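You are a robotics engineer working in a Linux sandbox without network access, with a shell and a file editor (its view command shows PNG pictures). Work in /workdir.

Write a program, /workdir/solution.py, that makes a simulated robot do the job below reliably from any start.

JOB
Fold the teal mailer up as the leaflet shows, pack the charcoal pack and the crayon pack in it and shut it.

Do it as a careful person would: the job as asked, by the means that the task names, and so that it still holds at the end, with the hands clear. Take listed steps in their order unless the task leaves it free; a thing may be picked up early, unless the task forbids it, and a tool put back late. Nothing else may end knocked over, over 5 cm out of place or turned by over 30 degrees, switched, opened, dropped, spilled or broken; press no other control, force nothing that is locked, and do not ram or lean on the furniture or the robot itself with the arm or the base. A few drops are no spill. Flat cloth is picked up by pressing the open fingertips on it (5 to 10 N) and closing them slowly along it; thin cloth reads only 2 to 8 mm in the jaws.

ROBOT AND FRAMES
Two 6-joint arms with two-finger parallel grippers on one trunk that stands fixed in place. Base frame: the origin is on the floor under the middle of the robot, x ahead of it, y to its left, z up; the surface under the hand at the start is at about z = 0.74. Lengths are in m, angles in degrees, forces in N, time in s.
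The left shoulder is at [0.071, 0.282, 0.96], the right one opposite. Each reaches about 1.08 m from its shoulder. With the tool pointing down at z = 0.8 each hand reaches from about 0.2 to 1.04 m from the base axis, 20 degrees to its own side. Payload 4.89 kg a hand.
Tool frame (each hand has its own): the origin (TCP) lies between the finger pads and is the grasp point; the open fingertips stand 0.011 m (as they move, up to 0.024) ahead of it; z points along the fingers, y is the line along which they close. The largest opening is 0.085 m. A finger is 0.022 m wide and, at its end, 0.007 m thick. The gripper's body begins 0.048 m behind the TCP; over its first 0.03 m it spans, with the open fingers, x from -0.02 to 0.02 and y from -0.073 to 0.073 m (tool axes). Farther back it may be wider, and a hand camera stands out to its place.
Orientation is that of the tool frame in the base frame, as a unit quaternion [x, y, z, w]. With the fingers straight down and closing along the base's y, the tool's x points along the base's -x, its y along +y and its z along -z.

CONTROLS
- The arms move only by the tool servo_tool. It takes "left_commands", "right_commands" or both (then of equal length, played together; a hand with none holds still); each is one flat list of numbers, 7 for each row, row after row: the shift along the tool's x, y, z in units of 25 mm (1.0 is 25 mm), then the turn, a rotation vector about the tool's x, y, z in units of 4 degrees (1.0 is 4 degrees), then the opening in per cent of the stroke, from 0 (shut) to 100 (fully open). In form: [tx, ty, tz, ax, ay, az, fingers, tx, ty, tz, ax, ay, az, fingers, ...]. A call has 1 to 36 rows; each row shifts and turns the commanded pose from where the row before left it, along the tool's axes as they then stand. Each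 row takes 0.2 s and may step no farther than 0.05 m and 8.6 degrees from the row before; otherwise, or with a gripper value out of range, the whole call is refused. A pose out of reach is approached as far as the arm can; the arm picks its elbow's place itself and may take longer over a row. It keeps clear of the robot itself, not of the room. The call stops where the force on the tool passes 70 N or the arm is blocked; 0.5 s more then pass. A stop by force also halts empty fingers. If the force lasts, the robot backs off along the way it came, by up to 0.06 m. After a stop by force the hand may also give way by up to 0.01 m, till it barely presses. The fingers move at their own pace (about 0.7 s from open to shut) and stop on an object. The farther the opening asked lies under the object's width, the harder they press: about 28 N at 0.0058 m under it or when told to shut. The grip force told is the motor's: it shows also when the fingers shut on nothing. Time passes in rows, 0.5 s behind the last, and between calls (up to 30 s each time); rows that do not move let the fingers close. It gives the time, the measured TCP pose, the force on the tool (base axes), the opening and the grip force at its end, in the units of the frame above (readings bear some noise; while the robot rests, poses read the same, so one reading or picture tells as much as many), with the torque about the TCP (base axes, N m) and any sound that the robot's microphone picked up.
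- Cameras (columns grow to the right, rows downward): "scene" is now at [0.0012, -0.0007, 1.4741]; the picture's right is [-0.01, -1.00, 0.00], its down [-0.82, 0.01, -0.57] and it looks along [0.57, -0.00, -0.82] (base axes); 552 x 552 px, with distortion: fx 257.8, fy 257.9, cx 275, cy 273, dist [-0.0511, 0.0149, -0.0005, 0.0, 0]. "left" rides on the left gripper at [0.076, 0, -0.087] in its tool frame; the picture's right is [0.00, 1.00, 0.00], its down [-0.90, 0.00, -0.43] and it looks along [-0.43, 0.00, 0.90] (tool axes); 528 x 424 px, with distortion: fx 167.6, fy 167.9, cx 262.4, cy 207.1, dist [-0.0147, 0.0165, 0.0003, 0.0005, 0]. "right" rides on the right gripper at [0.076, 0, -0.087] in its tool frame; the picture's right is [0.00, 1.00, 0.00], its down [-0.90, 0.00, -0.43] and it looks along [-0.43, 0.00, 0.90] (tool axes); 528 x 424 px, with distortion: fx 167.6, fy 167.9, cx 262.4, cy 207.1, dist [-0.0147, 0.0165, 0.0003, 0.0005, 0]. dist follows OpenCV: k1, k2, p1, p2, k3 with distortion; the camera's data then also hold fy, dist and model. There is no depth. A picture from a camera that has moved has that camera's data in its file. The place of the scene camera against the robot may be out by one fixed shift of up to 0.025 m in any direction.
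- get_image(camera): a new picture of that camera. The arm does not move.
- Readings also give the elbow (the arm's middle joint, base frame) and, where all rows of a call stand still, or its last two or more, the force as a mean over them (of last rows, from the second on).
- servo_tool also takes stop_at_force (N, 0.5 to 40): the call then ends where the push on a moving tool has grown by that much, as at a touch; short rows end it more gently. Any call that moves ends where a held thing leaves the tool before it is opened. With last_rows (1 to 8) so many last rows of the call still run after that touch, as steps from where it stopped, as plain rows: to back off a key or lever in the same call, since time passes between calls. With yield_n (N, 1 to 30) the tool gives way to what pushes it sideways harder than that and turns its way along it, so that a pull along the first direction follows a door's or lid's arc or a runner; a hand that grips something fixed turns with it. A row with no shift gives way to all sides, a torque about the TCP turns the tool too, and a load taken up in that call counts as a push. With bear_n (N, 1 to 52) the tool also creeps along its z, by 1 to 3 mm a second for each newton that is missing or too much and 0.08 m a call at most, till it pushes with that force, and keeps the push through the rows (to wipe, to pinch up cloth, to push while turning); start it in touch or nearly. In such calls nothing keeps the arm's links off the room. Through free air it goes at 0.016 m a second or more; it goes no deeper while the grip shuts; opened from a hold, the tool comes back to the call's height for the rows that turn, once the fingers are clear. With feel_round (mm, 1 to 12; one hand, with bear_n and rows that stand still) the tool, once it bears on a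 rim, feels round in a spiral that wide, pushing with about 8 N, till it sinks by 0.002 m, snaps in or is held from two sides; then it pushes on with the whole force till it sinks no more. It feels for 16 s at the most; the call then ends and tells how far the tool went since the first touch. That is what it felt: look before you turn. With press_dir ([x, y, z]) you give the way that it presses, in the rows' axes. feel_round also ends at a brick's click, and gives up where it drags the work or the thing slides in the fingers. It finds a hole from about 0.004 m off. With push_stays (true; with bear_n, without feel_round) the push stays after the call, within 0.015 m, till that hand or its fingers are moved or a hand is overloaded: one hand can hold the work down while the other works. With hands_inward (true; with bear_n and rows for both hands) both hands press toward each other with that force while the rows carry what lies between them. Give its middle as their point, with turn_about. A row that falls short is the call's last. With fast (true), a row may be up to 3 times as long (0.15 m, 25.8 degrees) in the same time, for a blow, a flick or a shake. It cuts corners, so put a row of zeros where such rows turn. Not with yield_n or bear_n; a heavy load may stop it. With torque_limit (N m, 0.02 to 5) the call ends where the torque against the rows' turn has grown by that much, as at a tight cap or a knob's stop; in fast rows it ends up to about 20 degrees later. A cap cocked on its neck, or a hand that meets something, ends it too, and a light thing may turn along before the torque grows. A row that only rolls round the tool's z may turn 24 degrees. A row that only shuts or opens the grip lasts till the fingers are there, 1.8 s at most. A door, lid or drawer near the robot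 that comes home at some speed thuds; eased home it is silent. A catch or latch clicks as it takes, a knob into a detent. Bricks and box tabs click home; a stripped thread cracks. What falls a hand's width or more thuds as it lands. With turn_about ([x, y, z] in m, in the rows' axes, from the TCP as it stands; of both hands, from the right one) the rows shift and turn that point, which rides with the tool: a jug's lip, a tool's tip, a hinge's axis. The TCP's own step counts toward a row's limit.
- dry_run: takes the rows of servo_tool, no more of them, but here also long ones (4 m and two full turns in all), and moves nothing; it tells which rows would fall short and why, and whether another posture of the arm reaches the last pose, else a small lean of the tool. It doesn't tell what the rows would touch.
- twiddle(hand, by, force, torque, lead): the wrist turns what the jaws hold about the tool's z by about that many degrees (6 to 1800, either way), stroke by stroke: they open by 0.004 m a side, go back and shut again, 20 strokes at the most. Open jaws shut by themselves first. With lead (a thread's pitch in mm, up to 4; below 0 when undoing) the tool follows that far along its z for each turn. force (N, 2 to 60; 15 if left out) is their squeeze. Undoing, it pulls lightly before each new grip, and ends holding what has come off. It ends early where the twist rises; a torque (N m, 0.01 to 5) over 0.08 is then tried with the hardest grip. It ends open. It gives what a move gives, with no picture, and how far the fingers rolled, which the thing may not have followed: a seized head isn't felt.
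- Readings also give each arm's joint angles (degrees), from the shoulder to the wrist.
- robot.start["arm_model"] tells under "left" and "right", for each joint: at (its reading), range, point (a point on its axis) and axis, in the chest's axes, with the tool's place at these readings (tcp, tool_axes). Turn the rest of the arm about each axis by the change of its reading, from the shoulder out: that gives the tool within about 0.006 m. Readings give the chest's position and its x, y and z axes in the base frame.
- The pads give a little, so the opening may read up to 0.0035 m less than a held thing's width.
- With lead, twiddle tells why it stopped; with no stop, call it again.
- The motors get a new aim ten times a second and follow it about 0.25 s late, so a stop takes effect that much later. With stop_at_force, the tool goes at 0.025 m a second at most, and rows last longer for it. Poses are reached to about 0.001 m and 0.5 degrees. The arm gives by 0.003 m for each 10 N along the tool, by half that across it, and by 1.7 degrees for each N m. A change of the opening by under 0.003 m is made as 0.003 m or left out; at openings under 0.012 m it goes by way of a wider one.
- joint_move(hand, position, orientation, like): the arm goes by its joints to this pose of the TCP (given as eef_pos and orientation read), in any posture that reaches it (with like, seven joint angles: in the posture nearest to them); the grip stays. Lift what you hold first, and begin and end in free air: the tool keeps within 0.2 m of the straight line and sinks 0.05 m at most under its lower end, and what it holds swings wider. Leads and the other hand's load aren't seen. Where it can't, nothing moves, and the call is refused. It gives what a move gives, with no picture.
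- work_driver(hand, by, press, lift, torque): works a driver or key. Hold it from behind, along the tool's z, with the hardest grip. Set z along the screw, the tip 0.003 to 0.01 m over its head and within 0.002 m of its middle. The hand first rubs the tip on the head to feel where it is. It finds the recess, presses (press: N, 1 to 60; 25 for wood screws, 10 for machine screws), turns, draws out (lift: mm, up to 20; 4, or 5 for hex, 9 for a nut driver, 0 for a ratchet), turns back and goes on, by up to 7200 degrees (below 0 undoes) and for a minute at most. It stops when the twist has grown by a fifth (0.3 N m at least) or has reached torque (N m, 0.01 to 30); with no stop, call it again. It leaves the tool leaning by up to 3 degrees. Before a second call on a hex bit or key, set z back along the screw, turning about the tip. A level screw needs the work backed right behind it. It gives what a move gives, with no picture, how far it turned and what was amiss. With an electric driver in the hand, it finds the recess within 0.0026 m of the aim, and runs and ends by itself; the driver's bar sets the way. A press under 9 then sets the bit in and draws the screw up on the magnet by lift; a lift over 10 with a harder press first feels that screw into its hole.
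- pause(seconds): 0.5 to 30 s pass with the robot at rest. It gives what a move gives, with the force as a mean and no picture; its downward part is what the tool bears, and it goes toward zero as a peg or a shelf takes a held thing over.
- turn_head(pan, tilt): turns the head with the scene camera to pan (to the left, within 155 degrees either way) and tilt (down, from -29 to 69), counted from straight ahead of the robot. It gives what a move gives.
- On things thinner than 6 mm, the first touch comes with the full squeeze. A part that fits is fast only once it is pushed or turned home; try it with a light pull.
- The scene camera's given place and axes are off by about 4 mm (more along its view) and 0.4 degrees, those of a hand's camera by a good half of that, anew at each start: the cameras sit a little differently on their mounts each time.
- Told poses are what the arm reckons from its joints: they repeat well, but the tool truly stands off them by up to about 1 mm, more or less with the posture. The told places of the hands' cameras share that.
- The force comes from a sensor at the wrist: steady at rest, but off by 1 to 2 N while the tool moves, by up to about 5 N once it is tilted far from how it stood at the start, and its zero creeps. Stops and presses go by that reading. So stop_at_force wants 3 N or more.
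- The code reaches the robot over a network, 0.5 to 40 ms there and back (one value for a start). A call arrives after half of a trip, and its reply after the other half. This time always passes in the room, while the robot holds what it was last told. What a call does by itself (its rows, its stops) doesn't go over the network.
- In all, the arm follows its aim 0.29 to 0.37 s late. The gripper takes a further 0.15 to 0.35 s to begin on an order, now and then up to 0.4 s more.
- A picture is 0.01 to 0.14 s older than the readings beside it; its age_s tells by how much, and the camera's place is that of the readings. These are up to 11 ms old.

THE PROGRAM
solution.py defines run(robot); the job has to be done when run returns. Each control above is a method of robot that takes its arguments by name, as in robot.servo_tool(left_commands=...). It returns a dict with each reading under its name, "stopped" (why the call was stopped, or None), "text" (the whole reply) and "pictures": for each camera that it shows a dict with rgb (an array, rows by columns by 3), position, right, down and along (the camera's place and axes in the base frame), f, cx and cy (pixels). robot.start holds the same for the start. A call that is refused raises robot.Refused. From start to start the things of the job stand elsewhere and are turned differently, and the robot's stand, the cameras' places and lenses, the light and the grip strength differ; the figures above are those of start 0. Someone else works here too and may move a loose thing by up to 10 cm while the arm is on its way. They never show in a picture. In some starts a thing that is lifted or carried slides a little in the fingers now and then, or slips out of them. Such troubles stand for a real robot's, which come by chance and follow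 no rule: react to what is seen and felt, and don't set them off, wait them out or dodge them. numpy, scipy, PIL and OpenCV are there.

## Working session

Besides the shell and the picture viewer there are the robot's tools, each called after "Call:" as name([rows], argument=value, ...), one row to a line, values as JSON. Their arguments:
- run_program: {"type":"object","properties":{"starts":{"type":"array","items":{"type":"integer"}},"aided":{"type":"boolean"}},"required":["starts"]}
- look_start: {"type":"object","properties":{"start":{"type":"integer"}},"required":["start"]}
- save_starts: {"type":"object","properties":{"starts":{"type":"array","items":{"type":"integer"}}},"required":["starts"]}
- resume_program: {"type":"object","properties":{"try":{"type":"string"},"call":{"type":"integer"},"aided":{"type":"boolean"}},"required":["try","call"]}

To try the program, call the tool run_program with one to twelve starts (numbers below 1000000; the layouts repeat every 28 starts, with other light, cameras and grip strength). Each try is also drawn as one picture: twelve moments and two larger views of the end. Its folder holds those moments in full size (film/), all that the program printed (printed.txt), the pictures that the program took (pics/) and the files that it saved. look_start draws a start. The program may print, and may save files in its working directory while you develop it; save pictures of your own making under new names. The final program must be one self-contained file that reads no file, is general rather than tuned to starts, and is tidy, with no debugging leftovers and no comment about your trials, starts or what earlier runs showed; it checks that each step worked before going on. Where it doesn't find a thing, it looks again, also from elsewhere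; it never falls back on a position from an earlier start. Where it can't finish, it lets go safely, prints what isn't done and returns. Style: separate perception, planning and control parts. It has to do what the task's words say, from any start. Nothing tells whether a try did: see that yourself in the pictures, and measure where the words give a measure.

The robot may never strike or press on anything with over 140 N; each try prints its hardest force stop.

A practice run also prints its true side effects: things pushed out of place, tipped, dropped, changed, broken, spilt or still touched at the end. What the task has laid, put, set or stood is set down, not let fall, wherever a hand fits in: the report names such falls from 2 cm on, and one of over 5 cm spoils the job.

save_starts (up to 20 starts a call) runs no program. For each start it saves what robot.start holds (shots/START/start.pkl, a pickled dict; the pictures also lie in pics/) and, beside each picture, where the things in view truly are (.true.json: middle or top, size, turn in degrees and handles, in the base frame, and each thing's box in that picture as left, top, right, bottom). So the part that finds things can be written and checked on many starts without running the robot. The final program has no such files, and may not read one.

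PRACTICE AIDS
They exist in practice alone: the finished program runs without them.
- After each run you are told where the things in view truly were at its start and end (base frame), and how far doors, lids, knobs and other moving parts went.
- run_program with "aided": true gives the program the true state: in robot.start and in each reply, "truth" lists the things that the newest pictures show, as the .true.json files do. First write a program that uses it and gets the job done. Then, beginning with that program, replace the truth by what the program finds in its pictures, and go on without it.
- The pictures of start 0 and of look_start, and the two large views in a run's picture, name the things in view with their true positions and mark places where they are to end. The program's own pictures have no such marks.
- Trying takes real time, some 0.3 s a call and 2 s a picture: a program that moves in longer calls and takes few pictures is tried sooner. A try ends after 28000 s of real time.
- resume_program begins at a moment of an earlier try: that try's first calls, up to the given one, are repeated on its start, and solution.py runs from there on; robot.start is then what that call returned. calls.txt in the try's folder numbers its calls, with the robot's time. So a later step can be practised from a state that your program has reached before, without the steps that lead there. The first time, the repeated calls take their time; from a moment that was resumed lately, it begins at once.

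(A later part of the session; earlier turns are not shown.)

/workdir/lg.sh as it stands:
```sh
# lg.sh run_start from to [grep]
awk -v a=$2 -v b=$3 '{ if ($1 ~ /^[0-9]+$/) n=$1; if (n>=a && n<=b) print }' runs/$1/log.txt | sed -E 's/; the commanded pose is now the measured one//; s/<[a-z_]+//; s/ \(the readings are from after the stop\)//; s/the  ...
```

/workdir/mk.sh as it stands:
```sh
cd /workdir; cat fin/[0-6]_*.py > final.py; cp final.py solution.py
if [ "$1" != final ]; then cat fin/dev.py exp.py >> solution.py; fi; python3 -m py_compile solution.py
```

Call:
resume_program(try="069_start1010", call=181, aided=true)

```text
start 1010: the program ran to its end; ended at 461 s after 31 calls; force stops 0; side effects: home box front is still touched; picture: runs/071_start1010/film.png
truly, at the start (base frame, m): teal mailer middle [0.624, 0.071, 0.741], turned -57.0 degrees; charcoal pack middle [0.79, 0.397, 0.748], turned 35.0 degrees; teal mailer inside top [0.627, 0.074, 0.743], turned -57.0 degrees; crayon pack middle [0.74, -0.225, 0.748], turned 50.0 degrees; teal mailer right front ear middle [0.62, -0.078, 0.741], turned to -0.0 degrees (shut 90.0, open 0.0); teal mailer front wall middle [0.552, 0.025, 0.741], turned to 0.0 degrees (shut 90.0, open 0.0); teal mailer right outer wall middle [0.697, -0.042, 0.741], turned to -0.0 degrees (shut 90.0, open 0.0); teal mailer right wall top middle [0.716, -0.071, 0.741], turned to 0.0 degrees (shut 90.0, open 0.0); teal mailer left lid wing middle [0.704, 0.26, 0.741], turned to 0.0 degrees (shut 90.0, open 0.0); teal mailer right inner wall middle [0.734, -0.1, 0.741], turned to 0.0 degrees (shut 90.0, open 0.0); teal mailer left back ear middle [0.627, 0.221, 0.741], turned to 0.0 degrees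 (shut 90.0, open 0.0); teal mailer left inner wall middle [0.513, 0.243, 0.741], turned to 0.0 degrees (shut 90.0, open 0.0); teal mailer left wall top middle [0.532, 0.214, 0.741], turned to 0.0 degrees (shut 90.0, open 0.0); teal mailer left outer wall middle [0.551, 0.185, 0.741], turned to -0.0 degrees (shut 90.0, open 0.0); teal mailer right back ear middle [0.762, 0.013, 0.741], turned to 0.0 degrees (shut 90.0, open 0.0); teal mailer left front ear middle [0.486, 0.13, 0.741], turned to -0.0 degrees (shut 90.0, open 0.0)
truly, at the end (base frame, m): teal mailer middle [0.574, 0.001, 0.742], turned -89.0 degrees; charcoal pack middle [0.79, 0.397, 0.748], turned 35.0 degrees; teal mailer inside top [0.578, 0.001, 0.743], turned -89.0 degrees; crayon pack middle [0.799, -0.31, 0.748], turned 0.0 degrees; teal mailer front wall middle [0.52, 0.0, 0.773], turned to 89.8 degrees (shut 90.0, open 0.0); teal mailer left front ear middle [0.542, 0.103, 0.772], turned to 84.7 degrees (shut 90.0, open 0.0); teal mailer back wall middle [0.63, 0.002, 0.773], turned to 87.8 degrees (shut 90.0, open 0.0); teal mailer left back ear middle [0.604, 0.104, 0.773], turned to 84.5 degrees (shut 90.0, open 0.0); teal mailer right front ear middle [0.546, -0.099, 0.772], turned to 89.5 degrees (shut 90.0, open 0.0); teal mailer lid middle [0.632, 0.002, 0.857], turned to 1.1 degrees (shut 90.0, open 0.0); teal mailer left outer wall middle [0.572, 0.136, 0.742], turned to 0.5 degrees (shut 90.0, open 0.0); teal mailer right inner wall middle [0.576, -0.095, 0.773], turned to 85.5 degrees (shut 90.0, open 0.0); teal mailer right wall top middle [0.576, -0.099, 0.804], turned to 93.9 degrees (shut 90.0, open 0.0); teal mailer right lid wing middle [0.636, -0.113, 0.857], turned to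 -6.5 degrees (shut 90.0, open 0.0); teal mailer right outer wall middle [0.576, -0.102, 0.773], turned to 89.6 degrees (shut 90.0, open 0.0); teal mailer right back ear middle [0.607, -0.099, 0.773], turned to 89.5 degrees (shut 90.0, open 0.0)
truly, parts that move: teal mailer right front ear turns from 90 (shut) to 0 (open) degrees: -0 at the start, -0 to 90.1 on the way, 89.5 at the end; teal mailer front wall turns from 90 (shut) to 0 (open) degrees: 0 at the start, 0 to 90.4 on the way, 89.8 at the end; teal mailer right outer wall turns from 90 (shut) to 0 (open) degrees: -0 at the start, -0 to 90.5 on the way, 89.6 at the end; teal mailer right wall top turns from 90 (shut) to 0 (open) degrees: 0 at the start, -0.4 to 93.9 on the way, 93.9 at the end; teal mailer left lid wing turns from 90 (shut) to 0 (open) degrees: 0 at the start, 0 to 0 on the way, 0 at the end; teal mailer right inner wall turns from 90 (shut) to 0 (open) degrees: 0 at the start, 0 to 130.5 on the way, 85.5 at the end; teal mailer left back ear turns from 90 (shut) to 0 (open) degrees: 0 at the start, 0 to 84.6 on the way, 84.5 at the end; teal mailer left inner wall turns from 90 (shut) to 0 (open) degrees: 0 at the start, 0 to 0 on the way, 0 at the end
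Stopped: exp. Not done: folding the mailer, packing the charcoal pack, packing the crayon pack, shutting the mailer.
```

```bash
cd /workdir && ./lg.sh 071_start1010 0 100 'roll_side|make_side|back_off|SEE.*ROW=' | cut -c1-130
```

```text
 SEE 4 right [190 6] ROW=48 RWT=19 RIW=55 err[0.9 2.4 0.3] LFE+4 RWT+17 RIW-19 BAD
17 roll_side:6 R[110 -0 46]F1w85 |[-1.9 -2.7 0.1] 
18 roll_side:7 R[67 1 72]F2w85 RBE=89 RFE=89 ROW=87 |[-2.1 -2.7 0.1] 
19 roll_side:8 R[97 0 14]F4w14 RIW=123 ROW=90 RWT=51 |[-1.9 -2.5 -0.1] tilt1 stopped in row 34 (right hand): the held thing left t
20 roll_side:8 R[97 0 14]F4w14 |[-1.7 -2.5 -0.1] tilt1 
21 make_side:11 R[99 23 24]F5w17 |[-1.5 -1.7 0.2] 
22 make_side:16 R[99 23 23]F14w9 RWT=58 |[-1.1 -1.7 0.1] 
23 make_side:20 R[99 24 22]F50w9 RIW=118 RWT=62 |[-1.1 -2.3 0.1] 
24 make_side:21 R[101 25 16]F2w18 RIW=85 RWT=94 |[-1.5 -1.5 0.4] click, click 
25 make_side:24 R[100 -10 95]F2w30 |[-1.5 -1.7 0.2] 
```

```bash
cd /workdir; : > exp.py; bash mk.sh; wc -l fin/*.py final.py solution.py; timeout 500 python3 mock.py 6 | tail -5
```

```text
    19 fin/0_head.py
    50 fin/1_geometry.py
   117 fin/2_model.py
   304 fin/3_perception.py
   633 fin/4_planning.py
   117 fin/5_control.py
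   515 fin/6_job.py
    84 fin/dev.py
  1755 final.py
  1839 solution.py
  5433 total
start 6 Backing off: the charcoal pack is not in the mailer yet (the jaws are off its middle).
Backing off: the crayon pack is not in the mailer yet (the jaws are off its middle).
The mailer is folded, packed and shut.
  calls 252 time 504 far: {}
```

```bash
cd /workdir; cat fin/0_head.py fin/1_geometry.py fin/2_model.py
```

```text
"""Folds a die-cut mailer, packs the charcoal pack and the crayon pack in it, and shuts it.

Lengths are in mm and angles in degrees. The mailer's frame lies on the table under the middle of its
floor, with X toward its right wall, Y toward its lid and Z up. A crease reads 0 when the card lies flat
and 90 when it is folded.
"""
import re
from types import SimpleNamespace as Plan

import cv2
import numpy as np
from scipy.spatial.transform import Rotation as Rot

HANDS = ('left', 'right')
SIDE = {'left': -1, 'right': 1}
OTHER = {'left': 'right', 'right': 'left'}
TABLE_TOP = 740.0
SQUARE = -90.0  # the yaw of a mailer whose front wall faces the robot


# ================================================================= geometry

def vec(*values):
    return np.array(values, float)


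def unit(vectors):
    return vectors / np.linalg.norm(vectors, axis=-1, keepdims=True)


def turn(axis, degrees):
    return Rot.from_euler(axis, degrees, degrees=True)


def sind(degrees):
    return np.sin(np.radians(degrees))


def cosd(degrees):
    return np.cos(np.radians(degrees))


def wrap(degrees, period=360):
    return (degrees + period / 2) % period - period / 2


UP = vec(0, 0, 1)


class Frame:
    """A level frame on the table top: its origin in the base frame and its yaw."""

    def __init__(self, origin, yaw):
        self.origin, self.yaw = vec(origin[0], origin[1], TABLE_TOP), float(yaw)
        self.rot = turn('z', self.yaw)

    def out(self, points):
        return self.rot.apply(points) + self.origin

    def into(self, points):
        return self.rot.inv().apply(np.asarray(points, float) - self.origin)

    def gap(self, other, radius=100, period=360):
        """Roughly the farthest that a point within the radius lies from its place in the other frame."""
        return np.linalg.norm(self.origin - other.origin) + radius * np.radians(abs(wrap(self.yaw - other.yaw, period)))


AHEAD = Frame((750, 0), 0)  # the middle of what the arms can reach, round which things are looked for


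# ========================================================== the things' shapes

CARD = 3.0
INSIDE = vec(189, 105)  # of the folded mailer
PACKS = {'charcoal pack': vec(130, 45, 17), 'crayon pack': vec(90, 52, 17)}


class Panel:
    """A convex panel of the flat blank, hung on its parent by the crease between its first two corners."""

    def __init__(self, parent, outline):
        self.parent = parent
        self.outline = np.array(outline, float)
        along = unit(np.roll(self.outline, -1, 0) - self.outline)
        self.outward = np.c_[along[:, 1], -along[:, 0]]
        self.outward *= np.sign((self.outline[0] - self.outline.mean(0)) @ self.outward[0])
        self.hinge = vec(*self.outline[0], CARD / 2)
        self.axis = np.cross(vec(*-self.outward[0], 0), UP)

    def finish(self, children):
        """Tells the creases from the cut edges, and lays out the bounding planes and points along the edges."""
        ends = np.roll(self.outline, -1, 0)
        hinges = [child.outline[:2] for child in children] + ([self.outline[:2]] if self.parent else [])
        crease = np.array([any(np.abs((hinge - corner) @ normal).max() < 0.1 for hinge in hinges)
                           for corner, normal in zip(self.outline, self.outward)])
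        bend = 1.0 * crease
        self.normals = np.vstack([np.c_[self.outward, np.zeros(len(ends))], UP, -UP])
        self.limits = np.r_[(self.outline * self.outward).sum(1) + bend, CARD, 0]
        self.teal = np.r_[crease, True, True]
        rim = []
        for a, b, shift in zip(self.outline, ends, self.outward * bend[:, None]):
            count = int(np.linalg.norm(b - a) / 8)
            rim += [(*(a + (b - a) * (k + 1) / (count + 1) + shift), z, *unit(b - a), 0)
                    for k in range(count) for z in (0, CARD)]
        self.rim, self.tangents = np.hsplit(np.array(rim), 2)


def mailer_panels():
    def both_ways(half):
        return [(-half[0][0], half[0][1])] + half + [(-x, y) for x, y in half[:0:-1]]

    panels = {
        'floor': Panel(None, both_ways([(103.3, -54), (103.3, 54)])),
        'front wall': Panel('floor', both_ways([(100, -54), (100, -117)])),
        'back wall': Panel('floor', both_ways([(100, 54), (100, 117)])),
        'lid': Panel('back wall', both_ways([(92, 117), (92, 221.6)])),
        'tuck': Panel('lid', both_ways([(87.5, 221.6), (87.5, 258), (81, 272), (68, 277.6)])),
    }
    ear = [(100, 58), (100, 115), (125, 113), (149.5, 98.5), (149.5, 58)]
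    for hand in HANDS:
        for name, parent, outline in (
                ('front ear', 'front wall', [(x, -y) for x, y in ear]),
                ('back ear', 'back wall', ear),
                ('outer wall', 'floor', [(103.3, -55), (103.3, 55), (166.3, 55), (166.3, -55)]),
                ('wall top', f'{hand} outer wall', [(166.3, -53), (166.3, 53), (173, 53), (173, -53)]),
                ('inner wall', f'{hand} wall top', [(173, -51), (173, 51), (234, 49), (234, -49)]),
                ('wing', 'lid', [(92, 118), (92, 215), (145.4, 195), (145.4, 164), (133, 144.5), (115, 128.5)])):
            panels[f'{hand} {name}'] = Panel(parent, [(SIDE[hand] * x, y) for x, y in outline])
    for name, panel in panels.items():
        panel.finish([child for child in panels.values() if child.parent == name])
    return panels


PANELS = mailer_panels()
BLANK_MIDDLE, BLANK_RADIUS = vec(0, 55, 0), 260.0  # the circle round the flat blank
LOOSE_SIDES = ((0, 0, 0), (52, 35, 72))  # the three creases of a side that lies flat, and of one that has sprung back


class Mailer:
    """The mailer as it is taken to stand: its frame and the angle of each crease."""

    def __init__(self, frame, angles=()):
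        self.frame = frame
        self.angles = {**dict.fromkeys(PANELS, 0.0), **dict(angles)}
        self.placed = {None: (frame.rot.as_matrix(), frame.origin)}
        for name, panel in PANELS.items():
            rot, shift = self.placed[panel.parent]
            fold = cv2.Rodrigues(panel.axis * np.radians(self.angles[name]))[0]
            self.placed[name] = rot @ fold, shift + rot @ (panel.hinge - fold @ panel.hinge)

    def bent(self, angles):
        return Mailer(self.frame, {**self.angles, **angles})

    def moved(self, frame):
        return Mailer(frame, self.angles)

    def out(self, name, points):
        rot, shift = self.placed[name]
        return points @ rot.T + shift

    def faces(self):
        return [self.out(name, np.c_[p.outline, np.full(len(p.outline), CARD / 2)]) for name, p in PANELS.items()]

    def cast(self, eye, targets):
        """For each ray from the eye: the number of the first panel that it meets (or -1), and whether on teal."""
        nearest, met, teal = np.full(len(targets), np.inf), np.full(len(targets), -1), np.zeros(len(targets), bool)
        for number, (name, panel) in enumerate(PANELS.items()):
            rot, shift = self.placed[name]
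            normals = panel.normals @ rot.T
            closing = normals @ (targets - eye).T + 1e-9
            depth = (panel.limits - normals @ (eye - shift))[:, None] / closing
            entries = np.where(closing < 0, depth, -np.inf)
            entry = entries.max(0)
            first = (entry > 0) & (entry < np.minimum(nearest, np.where(closing > 0, depth, np.inf).min(0)))
            nearest[first], met[first], teal[first] = entry[first], number, panel.teal[entries[:, first].argmax(0)]
        return met, teal


def hangs_on(name, crease):
    return name is not None and (name == crease or hangs_on(PANELS[name].parent, crease))


def pack_corners(name, frame, bottom=0.0):
    corners = np.array([(x, y, z) for x in (-0.5, 0.5) for y in (-0.5, 0.5) for z in (0, 1)])
    return frame.out(corners * PACKS[name] + bottom * UP)
```

```bash
cd /workdir; cat fin/6_job.py | head -420
```

```text
# ================================================================== the job

TRIES = 4


class Job:
    """The steps of the job in their order. Each is checked by a look, and tried again where it hasn't worked."""

    def __init__(self, robot):
        self.robot, self.arms, self.eyes = robot, Arms(robot), Eyes(robot)
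        self.box = self.edge = self.space = self.view = None
        self.flat = True
        self.slack = {}  # how far each crease may have moved between two looks
        self.unsure = ()  # the creases that have been worked on since the last look
        self.packs = {}  # where each pack was last seen
        self.holder = None  # the hand that pinches the front wall
        self.locked, self.carried = set(), set()
        self.lid_home = False
        self.to_do = ['folding the mailer', *(f'packing the {name}' for name in PACKS), 'shutting the mailer']

    def do(self):
        self.clear_the_way(self.survey())
        self.fold_up()
        self.to_do.pop(0)
        for name in PACKS:
            self.achieve(f'the {name} is not in the mailer', lambda: self.holds(name), self.pack, name, tries=6)
            self.to_do.pop(0)
        self.achieve('the lid is not shut', self.is_shut, self.shut_lid, 'right')
        self.to_do.pop(0)

    def fold_up(self):
        self.achieve('the blank is not squared up', lambda: squared(self.box.frame, self.space.spot, self.edge.yaw),
                     self.square_up, tries=7)
        self.achieve('the cameras do not agree on the blank', lambda: self.eyes.mounts['left'].any(), self.calibrate)
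        self.fold('right', 'back wall', 72, self.raise_back_wall)
        self.fold('right', 'front wall', 66, self.raise_front_wall)
        for hand in HANDS:
            self.fold(hand, f'{hand} back ear', 68, self.fold_flap, back_ear_plan)
            self.fold(hand, f'{hand} front ear', 68, self.fold_flap, front_ear_plan)
        for hand in HANDS[::-1]:
            self.achieve(f'the {hand} side wall is not locked', lambda: hand in self.locked,
                         self.make_side, hand, self.arms.clicks)
        for hand in HANDS:
            self.fold(hand, f'{hand} wing', 80, self.fold_flap, wing_plan)
        self.fold('right', 'tuck', 55, self.fold_tuck)

    # ---- trying, looking and backing off

    def achieve(self, failure, done, step, *args, tries=TRIES):
        for _ in range(tries):
            if done():
                return
            try:
                step(*args)
            except Hitch as hitch:
                print(f'Backing off: {failure} yet ({hitch}).')
                self.back_off()
                self.let_go()
                self.look('right')
        if not done():
            raise Unfinished(failure)

    def fold(self, hand, crease, least, step, *args):
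        """Has a step fold a crease, till the hand's camera sees it rest at the least angle or more."""
        def attempt():
            step(hand, crease, *args)
            self.look(hand)

        self.achieve(f'the {crease} is not folded', lambda: self.box.angles[crease] >= least, attempt)

    def work_on(self, *creases):
        self.unsure = creases
        self.slack.update(dict.fromkeys(creases, 6))

    def expect(self, angles):
        """Takes creases to stand at these angles, till the next look tells better."""
        self.box = self.box.bent(angles)

    def waiting_pose(self, hand):
        return over_blank(self.box.frame, hand) if self.flat else station(self.box.frame, hand)

    def look(self, hand):
        """Measures the mailer with this hand's camera, and from other places where that shows too little of it."""
        for shift in viewpoint_shifts(hand):
            self.arms.go(hand, self.waiting_pose(hand).shifted(shift))
            picture = self.eyes.take(hand)
            found = track_mailer([picture], self.box, self.slack, self.unsure)
            if found:
                self.box, self.unsure, self.view = found, (), picture
                if not self.flat and abs(wrap(found.frame.yaw - SQUARE)) > 50:
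                    raise Unfinished('the mailer has been turned away from the hands')
                return picture
            self.box = search_mailer(self.eyes.take('scene'), self.box, range(-60, 61, 6), 240)
        raise Unfinished('the mailer is not to be seen as it should be')

    def back_off(self):
        """Draws the free hands back from the work, and up to where they wait."""
        for hand in HANDS:
            pose = self.arms.pose(hand)
            if hand != self.holder and pose.tip[2] < TABLE_TOP + 205:
                self.arms.go(hand, retreat(pose, self.arms.width(hand)), 12.0)
                self.withdraw(hand)

    def withdraw(self, hand):
        way = [] if self.flat else [gate(self.box.frame, hand, self.arms.opening[hand])]
        self.arms.go(hand, way + [self.waiting_pose(hand)])

    def leave(self):
        """Lets go of the mailer and takes both hands well clear."""
        self.let_go()
        if self.box:
            self.back_off()
            self.arms.move({hand: well_clear(hand, self.arms.aim[hand]) for hand in HANDS})

    # ---- finding the things and bringing the blank to the table's edge

    def overview(self, pan=0.0, tilt=50.0):
        self.robot.turn_head(pan=pan, tilt=tilt)
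        self.arms.move({hand: parked(hand) for hand in HANDS})
        return self.eyes.take('scene')

    def survey(self):
        """Finds the blank and the table's edge. Returns the head camera's picture of the table."""
        ahead = Chart(half=(600, 400))
        for pan, tilt in ((0, 50), (25, 42), (-25, 42)):
            scene = self.overview(pan, tilt)
            self.box = track_mailer([scene], search_mailer(scene, Mailer(AHEAD), range(0, 360, 6), 480), {})
            self.edge = find_edge(scene, ahead)
            if self.box and self.edge:
                break
        else:
            raise Unfinished('the flat mailer is not to be seen on the table')
        close = self.look('left' if self.box.frame.out(BLANK_MIDDLE)[1] > 0 else 'right')
        self.eyes.calibrate([close, self.eyes.take('scene')], self.box, ['scene'])
        scene.remount(self.eyes.mounts['scene'])
        self.edge = find_edge(scene, ahead) or self.edge
        return scene

    def clear_the_way(self, scene):
        """Sets aside a pack that lies where the blank is going to pass."""
        for name in PACKS:
            self.packs[name] = find_pack(scene, name, AHEAD, 640) or self.seek_pack(name)
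        chart = Chart(cell=5.0)
        self.space = Workspace(chart, whole_table(scene, chart, self.box, self.packs), self.box, self.edge)
        for name in PACKS:
            goal = self.space.parking_place(name, self.packs)
            if goal:
                self.achieve(f'the {name} is not out of the way', lambda: self.space.spares(name, self.packs[name]),
                             self.set_aside, name, goal)

    def slide(self, frames, points):
        """Takes the blank through the frames, with each hand's fingertips at a point of its rim."""
        plan = stroke_plan(frames, points)
        self.arms.move(plan.down)
        self.arms.move(plan.push, stop_at_force=25.0)
        self.box = self.box.moved(frames[-1])
        self.arms.move({hand: plan.up[hand] + [self.waiting_pose(hand)] for hand in HANDS})

    def square_up(self):
        self.slide(*turning_stroke(self.box.frame, self.space.spot, self.edge.yaw))
        self.look('right')

    def calibrate(self):
        """Looks at the blank with each hand spun three ways, to learn how the hands' cameras sit."""
        frame, pictures = self.box.frame, []
        for hand in HANDS:
            self.arms.go(OTHER[hand], over_blank(frame, OTHER[hand], side=330))
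            for pose in calibration_poses(frame, hand):
                self.arms.go(hand, pose)
                pictures.append(self.eyes.take(hand))
        self.arms.go(HANDS[-1], self.waiting_pose(HANDS[-1]))
        seen = [track_mailer([picture], self.box, {}) for picture in pictures]
        self.box = seen[-1] or self.box
        if all(box and box.frame.gap(self.box.frame) < 16 for box in seen):
            self.box = self.eyes.calibrate(pictures, self.box, HANDS)

    def bring_to_edge(self, within):
        """Slides the blank till its front wall juts out over the table's edge."""
        for _ in range(TRIES):
            picture = self.look('right')
            self.edge = find_edge(picture, Chart(self.edge.origin, (90, 360), 2.0)) or self.edge
            depth, skew = off_the_edge(self.box.frame, self.edge)
            if self.flat and (skew > 50 or abs(self.box.frame.origin[1]) > 60):
                self.slide(*turning_stroke(self.box.frame, self.space.spot, self.edge.yaw))
            elif max(abs(depth), skew) > within:
                self.slide(*edge_stroke(self.box.frame, self.edge))
            else:
                return
        raise Hitch('the blank does not come to the edge')

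    # ---- the front and back walls

    def raise_back_wall(self, hand, crease):
        arms, other = self.arms, OTHER[hand]
        if self.box.angles[crease] < 15:
            self.bring_to_edge(4)
            self.work_on(crease)
            seesaw = seesaw_plan(self.box.frame)
            arms.move(seesaw.reach)
            arms.move(seesaw.tip, 5.0, stop_at_force=15.0)
            arms.go(hand, seesaw.slip_under, 15.0)
            arms.go(other, seesaw.release)
        else:
            self.work_on(crease)
            arms.go(hand, way_behind_lid(self.box.frame, self.box.angles[crease] - 12))
        self.flat = False
        plan = back_wall_plan(self.box.frame, self.box.angles[crease] - 12)
        arms.hold_down(other, plan.floor_hold, 40)
        arms.go(hand, plan.rise, 25.0)
        self.expect({crease: 50})
        arms.lift(other, 20)
        arms.hold_down(other, plan.side_hold, 40)
        arms.go(hand, plan.fold, 25.0)
        arms.press(hand, 28, 6.6)
        arms.lift(hand, 7)
        arms.go(hand, plan.away, 30.0)
        self.expect({crease: 85, 'left back ear': -15, 'right back ear': -15})
        self.slack.update({'left back ear': 6, 'right back ear': 6})
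        arms.lift(other, 57)
        arms.move(plan.leave)

    def raise_front_wall(self, hand, crease):
        arms, other = self.arms, OTHER[hand]
        if self.box.angles[crease] < 45:
            self.bring_to_edge(22)
        self.work_on(crease)
        plan = front_wall_plan(self.box)
        arms.move(plan.reach)
        arms.hold_down(other, plan.hold, 40)
        arms.feel(hand, plan.under)
        arms.go(hand, plan.fold, 9.0)
        arms.go(hand, plan.away, 20.0)
        self.expect({crease: 78})
        arms.lift(other, 63)
        arms.move(plan.leave)

    # ---- holding the mailer by its front wall

    def on_card(self, hand):
        return abs(self.arms.width(hand) - CARD) < 1.8

    def pinching(self, hand):
        offset = self.arms.pose(hand).tip - pinch_pose(self.box.frame, hand).tip
        return self.holder == hand and self.on_card(hand) and np.linalg.norm(offset) < 12

    def steady(self, hand):
        """Has this hand pinch the front wall and bear down, away from the table's edge; the other hand then looks."""
        if self.pinching(hand):
            return
        self.free_the_hands()
        arms, goal = self.arms, away_from_edge(self.edge)
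        plan = pinch_plan(self.box, hand, goal, sides_up=len(self.locked) == 2)
        arms.go(hand, plan.reach)
        arms.feel(hand, plan.astride)
        arms.go(hand, plan.shut)
        if not self.on_card(hand):
            raise Hitch('the jaws missed the front wall')
        self.holder = hand
        if self.box.frame.gap(goal) > 35:
            arms.go(hand, plan.shift, 15.0)
            self.box = self.box.moved(goal)
        arms.press(hand, 12, 0.8)
        self.expect({'front wall': 90})
        self.look(OTHER[hand])
        if not self.pinching(hand):
            raise Hitch('the mailer has shifted in the jaws')

    def let_go(self):
        hand, self.holder = self.holder, None
        if hand:
            self.arms.go(hand, unpinch(self.box.frame, self.arms.pose(hand), springs_back=not self.locked), 25.0)
            self.withdraw(hand)
            if not self.locked:
                self.expect({'front wall': 80})

    def free_the_hands(self):
        if self.holder:
            hand = self.holder
            self.let_go()
            self.look(OTHER[hand])

    # ---- the flaps and the side walls

    def fold_flap(self, hand, crease, planner):
        self.steady(OTHER[hand])
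        self.work_on(crease)
        plan = planner(self.box, hand)
        self.arms.go(hand, plan.reach)
        self.arms.go(hand, plan.ready, 15.0)
        self.arms.go(hand, plan.fold, 9.0)
        self.expect({crease: 88})
        self.arms.go(hand, plan.away, 20.0)
        self.withdraw(hand)

    def make_side(self, hand, clicks_before):
        """Raises a side's outer wall, rolls its inner wall down over the ears and presses till the tabs click."""
        arms, panels = self.arms, [f'{hand} {name}' for name in ('outer wall', 'wall top', 'inner wall')]
        self.steady(OTHER[hand])
        if not self.locked and self.box.angles['back wall'] < 84:
            self.straighten_back_wall()
        self.work_on(*panels)
        plan = lock_plan(self.box.frame, hand)
        outer, _, inner = np.cumsum([self.box.angles[panel] for panel in panels])
        if outer < 78:  # only an inner wall that is rolled down keeps the outer one upright
            self.roll_side(hand, outer, inner)
            arms.go(hand, plan.astride)
        else:
            arms.go(hand, plan.reach)
            arms.feel(hand, plan.wide)
        for _ in range(TRIES):
            arms.go(hand, plan.squeeze)
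            if not 2.5 * CARD < arms.width(hand) < 13:
                raise Hitch('the jaws are not on the double wall')
            self.expect(dict.fromkeys(panels, 89.5))
            arms.press(hand, 50, 2.4)
            arms.go(hand, plan.release, 10.0)
            if arms.clicks >= clicks_before + 2:
                break
        arms.go(hand, plan.away)
        self.withdraw(hand)
        square = panels + [f'{hand} front ear', f'{hand} back ear', 'front wall', 'back wall']
        self.expect(dict.fromkeys(square, 89.5))
        if arms.clicks > clicks_before:
            self.locked.add(hand)
            self.slack.update(dict.fromkeys(square, 0.7))
            self.unsure = ()
        self.look(hand)

    def straighten_back_wall(self):
        """Pushes the back wall upright: while it sags, its ears stand too high for a side to close over them."""
        plan = nudge_plan(self.box)
        self.arms.go('right', plan.reach)
        self.arms.go('right', plan.push, 10.0)
        self.arms.go('right', plan.leave)
        self.expect({'back wall': 86})
        self.look('right')

    def get_under_side(self, hand):
        arms, plan = self.arms, under_side_plan(self.box.frame, hand)
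        arms.move(plan.tip, 25.0)
        try:
            arms.feel(hand, plan.slip_under, 6.0)
        except Hitch:
            arms.move(plan.give_up, 10.0)
            raise
        arms.move(plan.level, 10.0)
        arms.press(self.holder, 10)
        if not self.pinching(self.holder):
            raise Hitch('the mailer has slid in the jaws')

    def roll_side(self, hand, outer, inner):
        if outer < 15:
            plan = roll_plan(self.box.frame, hand, 12, 12)
            self.get_under_side(hand)
        else:
            plan = roll_plan(self.box.frame, hand, outer, inner)
            self.arms.go(hand, plan.reach)
        self.arms.go(hand, plan.rise, 15.0)
        self.arms.go(hand, plan.roll, 8.0, stop_at_force=30.0)
        if self.arms.width(hand) > plan.roll[-1].opening + 6:
            raise Hitch('the inner wall does not come down')

    def fold_tuck(self, hand, crease):
        self.steady(OTHER[hand])
        self.work_on('lid', crease)
        arms, plan = self.arms, tuck_plan(self.box, hand)
        arms.go(hand, plan.reach)
        arms.feel(hand, plan.astride)
        arms.go(hand, plan.shut)
        if not self.on_card(hand):
            raise Hitch('the jaws missed the tuck')
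        arms.go(hand, plan.fold, 8.0)
        self.expect({'lid': -33, crease: 75})
        arms.go(hand, plan.away, 15.0)
        arms.go(hand, plan.leave)

    # ---- the packs

    def seek_pack(self, name):
        """Looks over the table for a pack, with the head camera and then with the hands' cameras."""
        for pan in (0, 30, -30):
            found = find_pack(self.overview(pan), name, AHEAD, 640)
            if found:
                return found
        for hand in HANDS:
            for pose in search_poses(hand):
                self.arms.go(hand, pose)
                found = find_pack(self.eyes.take(hand), name, AHEAD, 640)
                if found:
                    return found
            self.arms.go(hand, parked(hand))
        raise Unfinished(f'the {name} is not to be seen')

    def hover_over(self, name):
        """Takes the hand on a pack's side over it, and follows it till its camera finds it there. Returns that hand."""
        for _ in range(TRIES):
            frame = self.packs[name]
            hand = 'left' if frame.origin[1] > self.box.frame.origin[1] else 'right'
            self.arms.go(hand, pick_plan(name, frame).hover)
            found = find_pack(self.eyes.take(hand), name, frame, 160)
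            if found and found.gap(frame, radius=50, period=180) < 30:
                self.packs[name] = found
                return hand
            self.arms.lift(hand, 110)
            self.packs[name] = found or self.seek_pack(name)
        raise Hitch('it does not lie still')

    def pick_up(self, name):
        """Takes a pack across its width. Returns the hand that holds it."""
        hand = self.hover_over(name)
        plan = pick_plan(name, self.packs[name])
        self.arms.go(hand, plan.near)
        self.arms.feel(hand, plan.astride, 8.0)
        self.arms.go(hand, plan.shut)
        self.check_balance(hand, name)
        self.carry(hand, name, plan.lift, 10.0)
        return hand

    def carry(self, hand, name, path, speed):
```

```bash
cd /workdir; sed -n 420,520p fin/6_job.py; cat fin/5_control.py; cat fin/dev.py; cat mock.py; cat mk.sh
```

```text
    def carry(self, hand, name, path, speed):
        self.arms.go(hand, path, speed)
        self.check_grip(hand, name)

    def check_grip(self, hand, name):
        if abs(self.arms.width(hand) - PACKS[name][1]) > 4:
            raise Hitch('it is not between the jaws')

    def check_balance(self, hand, name):
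        """Raises Hitch unless the hand's camera shows that the jaws hold the pack by its middle."""
        self.check_grip(hand, name)
        pose = self.arms.pose(hand)
        bottom = pose.tip[2] - GRIP_HEIGHT - TABLE_TOP
        if abs(pack_shift(self.eyes.take(hand), name, pose.ground(), bottom)) > 15:
            raise Hitch('the jaws are off its middle')

    def set_down(self, hand, name, frame):
        plan = set_down_plan(name, frame)
        self.carry(hand, name, plan.carry, 25.0)
        self.arms.go(hand, plan.lower, 4.0)
        self.arms.go(hand, plan.release)
        self.packs[name] = find_pack(self.eyes.take(hand), name, frame, 160) or frame
        self.arms.go(hand, [plan.leave, self.waiting_pose(hand)])

    def set_aside(self, name, goal):
        self.set_down(self.pick_up(name), name, goal)

    def holds(self, name):
        """Whether the last look shows the pack lying in the mailer."""
        found = name in self.carried and find_pack(self.view, name, self.box.frame, 70, stack_height(name))
        return bool(found) and all(np.abs(self.box.frame.into(found.origin)[:2]) < (INSIDE - PACKS[name][:2]) / 2 + 5)

    def pack(self, name):
        """Lays a pack in the middle of the mailer, on top of what is in it. One that doesn't go in is put back."""
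        self.free_the_hands()
        arms, hand = self.arms, self.pick_up(name)
        self.carried.add(name)
        self.look(OTHER[hand])
        plan = packing_plan(self.box.frame, hand, name, self.packs[name])
        try:
            self.carry(hand, name, plan.carry, 30.0)
            arms.go(hand, plan.enter, 35.0)
            self.check_balance(hand, name)
            arms.feel(hand, plan.lower)
            arms.go(hand, plan.settle, 4.0)
            arms.go(hand, plan.release, 6.0)
            arms.go(hand, plan.narrow)
            if arms.width(hand) > plan.narrow[-1].opening + 6:
                raise Hitch('it has not come to lie flat')
        except Hitch:
            self.check_grip(hand, name)
            arms.go(hand, way_back(plan.carry + plan.enter, arms.pose(hand)), 30.0)
            self.set_down(hand, name, self.packs[name])
            raise
        arms.go(hand, plan.away, 20.0)
        self.withdraw(hand)
        self.look(hand)

    # ---- the lid

    def is_shut(self):
        """Whether the lid has been felt to go home, and the last look shows that it hasn't sprung up again."""
        return self.lid_home and self.box.angles['lid'] > 76

    def shut_lid(self, hand):
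        self.work_on('lid')
        arms, other, plan = self.arms, OTHER[hand], lid_plan(self.box, hand)
        arms.go(other, plan.to_hold)
        arms.hold_down(other, plan.hold, 25)
        arms.go(hand, plan.reach)
        if self.box.angles['lid'] < 65:  # a lid that rests lower has its tuck behind the front wall already
            arms.feel(hand, plan.astride)
            arms.go(hand, plan.swing, 8.0)
            if arms.width(hand) > plan.swing[-1].opening + 6:
                raise Hitch('the tuck has not curled in')
        arms.go(hand, plan.home, 6.0)
        self.lid_home = arms.pose(hand).tip[2] < plan.shut_height
        self.expect({'lid': 90, 'tuck': 89, 'left wing': 90, 'right wing': 90})
        arms.lift(hand, 100)
        arms.lift(other, 60)
        arms.move({h: self.waiting_pose(h) for h in HANDS})
        self.look(hand)


def run(robot):
    job = Job(robot)
    try:
        job.do()
        print('The mailer is folded, packed and shut.')
    except (Unfinished, Hitch, robot.Refused) as trouble:
        print(f'Stopped: {trouble}. Not done: {", ".join(job.to_do)}.')
    finally:
        try:
            job.leave()
        except (Hitch, robot.Refused) as trouble:
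            print(f'The hands could not be taken clear: {trouble}.')

# ================================================================== control

GIVE = 0.37  # how far an arm gives for each newton that it presses down with


class Hitch(Exception):
    """A move or a grip didn't go as planned; the step may be tried again."""


class Unfinished(Exception):
    """A step of the job could not be done."""


class Arms:
    """Moves the two hands along paths of poses and keeps track of what they were last told."""

    def __init__(self, robot):
        self.robot, self.state = robot, robot.start
        self.opening = {hand: min(85.0, self.width(hand)) for hand in HANDS}
        self.aim = {hand: self.pose(hand) for hand in HANDS}
        self.pressing = set()
        self.clicks = 0

    def pose(self, hand):
        rot = Rot.from_quat(self.state[hand + '_orientation'])
        reach = rot.apply([0, 0, tip_reach(self.opening[hand])])
        return Pose(1000 * np.array(self.state[hand + '_eef_pos']) + reach, rot, self.opening[hand])

    def force(self, hand):
        return np.array(self.state[hand + '_contact_force'])

    def width(self, hand):
        return 1000 * self.state[hand + '_width']

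    def _steps(self, paths, speed):
        """Cuts the hands' paths into equally many steps, one for each row."""
        steps = {hand: [self.aim[hand]] for hand in paths}
        for leg in range(max(len(path) for path in paths.values())):
            ends = {h: (steps[h][-1], within_reach(h, path[min(leg, len(path) - 1)])) for h, path in paths.items()}
            count = 1
            for a, b in ends.values():
                angle = max(np.linalg.norm(b.angles() - a.angles()), np.degrees((a.rot.inv() * b.rot).magnitude()))
                length = max(np.linalg.norm(b.tip - a.tip), np.linalg.norm(b.tcp - a.tcp))
                count = max(count, int(np.ceil(max(length / speed, angle / 8) - 1e-6)))
            for hand, (a, b) in ends.items():
                steps[hand] += [a.toward(b, (k + 1) / count) for k in range(count)]
        return steps

    @staticmethod
    def _rows(steps):
        rows = []
        for a, b in zip(steps, steps[1:]):
            rows += list(a.rot.inv().apply(b.tcp - a.tcp) / 25)
            rows += list((a.rot.inv() * b.rot).as_rotvec(degrees=True) / 4)
            rows.append(np.clip(b.opening / 0.85, 0, 100))
        return [float(value) for value in rows]

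    def _call(self, steps, options):
        """Runs up to 36 rows. Returns how many of them ran."""
        self.state = self.robot.servo_tool(**{h + '_commands': self._rows(s) for h, s in steps.items()}, **options)
        self.clicks += str(self.state.get('heard')).count('click')
        stopped = self.state['stopped']
        ran = len(next(iter(steps.values()))) - 1
        row = re.search(r'row (\d+)', stopped or '')
        ran = min(ran, int(row.group(1))) if row else ran
        self.opening.update({hand: steps[hand][ran].opening for hand in steps})
        self.pressing = self.pressing | set(steps) if 'bear_n' in options else self.pressing - set(steps)
        for hand in HANDS:
            pose, force = self.pose(hand), self.force(hand)
            if hand in self.pressing:
                pose = pose.shifted(-GIVE * force[2] * UP)
            elif hand in steps and not stopped:
                lag = np.linalg.norm(pose.tip - steps[hand][-1].tip)
                pose = steps[hand][-1] if lag < 2.5 + 1.2 * GIVE * np.linalg.norm(force) else pose
            self.aim[hand] = pose
        return ran

    def move(self, paths, speed=45.0, **options):
        """Runs one or both hands through their poses at up to speed mm a row. Raises Hitch where that is stopped."""
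        steps = self._steps({h: path if isinstance(path, list) else [path] for h, path in paths.items()}, speed)
        done, count = 0, len(next(iter(steps.values()))) - 1
        while done < count:
            done += max(1, self._call({h: [self.aim[h]] + s[done + 1:done + 37] for h, s in steps.items()}, options))
            stopped = self.state['stopped']
            if stopped and 'left the tool' in stopped:
                steps = self._steps({hand: s[done:] for hand, s in steps.items()}, speed)
                done, count = 0, len(next(iter(steps.values()))) - 1
            elif stopped:
                raise Hitch(stopped)
            elif any(np.linalg.norm(self.aim[h].tip - steps[h][done].tip) > 15 for h in set(steps) - self.pressing):
                raise Hitch('a pose is out of reach')

    def go(self, hand, path, speed=45.0, **options):
        self.move({hand: path}, speed, **options)

    def feel(self, hand, path, newtons=10.0):
        """Goes slowly, and raises Hitch where the hand meets more than this force."""
        self.go(hand, path, 5.0, stop_at_force=newtons)

    def press(self, hand, newtons, seconds=0.6, shift=(0, 0, 0)):
        """Bears straight down with this force, and goes on doing so till the hand is moved."""
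        down = [float(value) for value in self.aim[hand].rot.inv().apply(-UP)]
        self.go(hand, dwell(self.aim[hand].shifted(shift), seconds), bear_n=newtons, press_dir=down, push_stays=True)

    def hold_down(self, hand, pose, newtons):
        """Sets the fingertips on a spot and keeps them pressed there, without a sideways strain."""
        self.go(hand, pose.shifted(22 * UP))
        self.feel(hand, pose.shifted(1.5 * UP))
        self.press(hand, newtons)
        strain = self.force(hand) * (1, 1, 0)
        if np.linalg.norm(strain) > 4:
            self.press(hand, newtons, 0.4, strain / 3.3)

    def lift(self, hand, height):
        self.go(hand, self.pose(hand).shifted(height * UP), 25.0)


# ---- development only
import pickle,sys
np.set_printoptions(precision=1,suppress=True,linewidth=200)
class D: job=None; truth=[]; ang={}; last={}; shots=[]; pk={}; box=None; rescue=False; f=open('log.txt','w',buffering=1)
def log(*a): print(*a,file=D.f)
def tname(n): return n.replace('teal mailer ','').replace('lid wing','wing').replace('tuck flap','tuck')
def ab(n): return ''.join(w[0] for w in n.split()).upper()
def take_truth(r):
    tr=r.get('truth')
    if not tr: return
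    T={tname(t['name']):t for t in tr}; D.T=T
    D.ang.update({n:t['now'] for n,t in T.items() if 'now' in t})
    for k in PACKS:
        if k in T: D.pk[k]=T[k]
    if 'teal mailer' not in T: return
    m=T['teal mailer']; c=np.array(m['centre'])*1000; yaw=m['yaw']; P=[c[:2]];Q=[(0,0)]; D.tilt=m['tilt']
    for n,q in (('left outer wall',(-103.3,0)),('right outer wall',(103.3,0)),('front wall',(0,-54)),('back wall',(0,54))):
        if n in T: P.append(np.array(T[n]['pivot'][:2])*1000); Q.append(q)
    P=np.array(P);Q=np.array(Q,float)
    if len(P)>=3:
        p=(P-P.mean(0))@[1,1j]; q=(Q-Q.mean(0))@[1,1j]; y=np.degrees(np.angle((p*q.conj()).sum())); yaw=float(np.clip(yaw+wrap(y-yaw),yaw-.5,yaw+.5))
    D.box=Mailer(Frame(P.mean(0)-turn('z',yaw).apply([*Q.mean(0),0])[:2],yaw),D.ang)
def ferr(f,t): return np.r_[t.into(f.origin)[:2],wrap(f.yaw-t.yaw)]
def where():
    f=sys._getframe(2); n=[]
    while f:
        if type(f.f_locals.get('self')).__name__=='Job' and f.f_code.co_name not in('achieve','fold','do','attempt','fold_up','carry'): n.append(f.f_code.co_name+(f':{f.f_lineno-f.f_code.co_firstlineno}' if not n else ''))
        f=f.f_back
    return '<'.join(n[:2])
_call=Arms._call
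def call(self,steps,options):
    old=dict(D.pk); r=_call(self,steps,options); take_truth(self.state); D.n+=1; j=D.job; o=''
    if j.box:
        f=j.box.frame; o=''.join(f" {h[0].upper()}{f.into(self.pose(h).tip).round()}F{np.linalg.norm(self.force(h)):.0f}w{self.width(h):.0f}" for h in steps).replace('. ',' ').replace('.]',']')
        if D.box:
            o+=' '+' '.join(f"{ab(n)}={v:.0f}" for n,v in sorted(D.ang.items()) if abs(v-D.last.get(n,0))>2 and not D.last.update({n:v}))+f" |{ferr(D.box.frame,f)}"+(f" tilt{D.tilt}" if D.tilt else '')
            for k in old:
                if np.abs(np.subtract(old[k]['centre'],D.pk[k]['centre'])).max()>.003: o+=f" {k[:2]}{np.array(D.pk[k]['centre'])*1000}t{D.pk[k]['tilt']}"
    t=self.state['text']; extra=' '.join(l for l in t.split('\n') if 'out of reach' in l)[:140]
    log(f"{D.n} {self.state['clock']:.0f}s {where()}{re.sub(' +',' ',o)} {self.state['stopped'] or ''} {self.state.get('heard') or ''} {extra}")
    return r
Arms._call=call; D.n=0
def take(self,camera):
    r=self.robot.get_image(camera=camera); take_truth(r); D.n+=1
    p=Picture(camera,r['pictures'][camera],self.mounts[camera]); b=D.job.box
    p.rec=dict(n=D.n,cam=camera,pic=r['pictures'][camera],mount=self.mounts[camera].copy(),where=where(),truth=D.box and (D.box.frame.origin,D.box.frame.yaw,dict(D.ang)),listed=list(getattr(D,'T',())),packs=dict(D.pk),belief=b and (b.frame.origin,b.frame.yaw,dict(b.angles)),slack=dict(D.job.slack))
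    D.shots.append(p.rec); return p
Eyes.take=take
_track=track_mailer
def track_mailer(pictures,mailer,slack,unsure=()):
    m=_track(pictures,mailer,slack,unsure); rec=pictures[0].rec; rec['unsure']=unsure; o=f"  SEE {rec['n']} {rec['cam']} {'NONE' if not m else agreement(pictures,m)}"
    if m: o+=' '+' '.join(f"{ab(c)}={m.angles[c]:.0f}" for c in unsure)
    if rec['truth']:
        t=Mailer(Frame(*rec['truth'][:2]),rec['truth'][2]); bad=not m
        if m:
            e=ferr(m.frame,t.frame); w={c:m.angles[c]-t.angles[c] for c in PANELS if c in rec['listed'] and abs(m.angles[c]-t.angles[c])>4}
            o+=f" err{e} "+' '.join(f"{ab(c)}{v:+.0f}" for c,v in w.items()); bad=rec['cam']!='scene' and (np.abs(e).max()>7 or any(abs(v)>12 for v in w.values()))
        if bad: o+=' BAD'
        if bad and D.rescue: o+=' RESCUED'; m=t.bent({c:mailer.angles[c] for c in PANELS if c not in rec['listed']})
    log(o); return m
_fp=find_pack
def find_pack(picture,name,near,span,bottom=0.):
    f=_fp(picture,name,near,span,bottom); t=picture.rec['packs'].get(name); picture.rec.setdefault('find',[]).append((name,near.origin,near.yaw,span,bottom))
    e=f and t and ferr(f,Frame(np.array(t['centre'])*1000,t['yaw']))
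    if f and t: e[2]=wrap(e[2],180)
    log(f"  PACK {picture.rec['n']} {name[:2]} {picture.camera} {e if t else f and f.origin}"); return f
_fe=find_edge
def find_edge(p,c):
    e=_fe(p,c); log('  EDGE',p.camera,e and (e.origin[0].round(1),round(e.yaw,2))); return e
_init=Job.__init__
def init(self,robot): _init(self,robot); D.job=self; take_truth(robot.start)
Job.__init__=init
_run=run
def run(robot):
    try: _run(robot)
    finally:
        log('mounts',{c:m*[1,1,1,57,57,57] for c,m in D.job.eyes.mounts.items()}); log('angles',{ab(k):round(v) for k,v in D.ang.items()})
        pickle.dump(D.shots,open('shots.pkl','wb'))
_ps=pack_shift
def pack_shift(picture,name,near,bottom):
    e=_ps(picture,name,near,bottom); t=picture.rec['packs'].get(name); picture.rec['end']=(name,near.origin+bottom*UP,near.rot.apply([1,0,0]))
    true=t and near.into(np.array(t['centre'])*1000)[0]
    log(f"  END {picture.rec['n']} {name[:2]} off {e:.0f} true {true if true is None else round(true)} tilt {t and t['tilt']}"+(' BAD' if t and abs(true-e)>7 else '')); return e
# smoke test: runs final.py against a kinematic stand-in (belief = truth); checks row limits and wrist reach
import sys,pickle,json,traceback
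exec(compile(open('/workdir/final.py').read(),'final.py','exec'))
np.set_printoptions(precision=0,suppress=True,linewidth=200)
def stack():
    f=sys._getframe(2); n=[]
    while f:
        if type(f.f_locals.get('self')).__name__=='Job' and f.f_code.co_name not in('achieve','fold','do','attempt'): n.append((f.f_code.co_name,f.f_lineno-f.f_code.co_firstlineno,f.f_locals))
        f=f.f_back
    return n
TRACE=[]
class Mock:
    class Refused(Exception): pass
    def __init__(s,n):
        s.start=pickle.load(open(f'/workdir/shots/{n}/start.pkl','rb')); s.st=dict(s.start); s.t=0; s.n=0; s.worst={}; s.time={}
    def servo_tool(s,left_commands=None,right_commands=None,**o):
        st=s.st=dict(s.st); s.n+=1; k=stack(); names=[x[0] for x in k]; st['heard']=None
        TRACE.append((names[-1],np.round(left_commands or [],3).tolist(),np.round(right_commands or [],3).tolist(),str({a:np.round(np.float64(b),3) for a,b in o.items()})))
        if left_commands and right_commands: assert len(left_commands)==len(right_commands)
        for h,c in (('left',left_commands),('right',right_commands)):
            if not c: continue
            c=np.array(c).reshape(-1,7); assert 1<=len(c)<=36 and np.isfinite(c).all()
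            p=1000*np.array(st[h+'_eef_pos']); R=Rot.from_quat(st[h+'_orientation']); dt=.5
            for r in c:
                if np.linalg.norm(r[:3])*25>50 or np.linalg.norm(r[3:6])*4>8.6: print('ROW TOO LONG',k[0][:2],r)
                p=p+R.apply(25*r[:3]); R=R*Rot.from_rotvec(4*r[3:6],degrees=True); dt+=max(.2,np.linalg.norm(r[:3])*('stop_at_force' in o))
                d=stretch(h,Pose(p+R.apply([0,0,tip_reach(0)]),R,0)); key=(k[0][0],k[0][1],h); s.worst[key]=max(s.worst.get(key,0),d)
            st[h+'_eef_pos']=list(p/1000); st[h+'_orientation']=list(R.as_quat()); w=r[6]*.85
            if w<1 and names[0]=='make_side': w=10; st["heard"]="click, click" if 'bear_n' in o else None
            if w<1 and (h==J.holder or names[0] in('steady','fold_tuck')): w=3
            for nm,_,loc in k:
                if 'name' in loc and abs(w-(PACKS[loc['name']][1]-7))<.1: w+=6
            st[h+'_width']=w/1000
            if 'make_side' in names and 7.9<w<8.1: st['heard']='click, click'
        s.t+=dt; s.time[names[-1]]=s.time.get(names[-1],0)+dt; st['clock']=s.t
        return st
    def turn_head(s,**o): return s.st
    def pause(s,**o): return s.st
    def get_image(s,camera): s.n+=1; return s.start
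_t=track_mailer; _p=find_pack; _e=find_edge; _i=Job.__init__
def track_mailer(p,m,slack,unsure=()):
    r=_t(p,m,slack,unsure) if p[0].camera=='scene' or FULL else None
    return r if p[0].camera=='scene' else m.bent({k:np.float64(v) for k,v in m.angles.items()})
def find_pack(p,name,near,span,bottom=0.,*a,**k):
    r=_p(p,name,near,span,bottom,*a,**k)
    if span<400: return near
    t=[t for t in TR if t['name']==name]
    return r or Frame(np.array(t[0]['centre'])*1000,t[0]['yaw']) if t else Frame((650,330 if name[1]=='h' else -330),20)
def find_edge(p,c): return _e(p,c) if p.camera=='scene' else None
_c=Eyes.calibrate
def cal(s,p,m,c):
    _c(s,p,m,c)
    for k in c: s.mounts[k]=np.full(6,1e-6)
    return m
Eyes.calibrate=cal
def init(s,r):
    global J; _i(s,r); J=s
Job.__init__=init
FULL='-f' in sys.argv
import glob
for n in [a for a in sys.argv[1:] if a.isdigit()]:
    TR=json.load(open(glob.glob(f'/workdir/shots/{n}/pics/*scene.true.json')[0])); TR=TR if isinstance(TR,list) else [v for v in TR.values() if isinstance(v,list)][0]
    m=Mock(n); print('start',n,end=' ')
    try: run(m)
    except Exception: traceback.print_exc()
    print('  calls',m.n,'time %.0f'%m.t,'far:',{f'{k[0]}:{k[1]}{k[2][0]}':int(v) for k,v in m.worst.items() if v>805})
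    if '-t' in sys.argv: print({k:int(v) for k,v in m.time.items()})
    pickle.dump(TRACE,open(f'/tmp/trace{n}.pkl','wb')); TRACE.clear()
cd /workdir; cat fin/[0-6]_*.py > final.py; cp final.py solution.py
if [ "$1" != final ]; then cat fin/dev.py exp.py >> solution.py; fi; python3 -m py_compile solution.py
```

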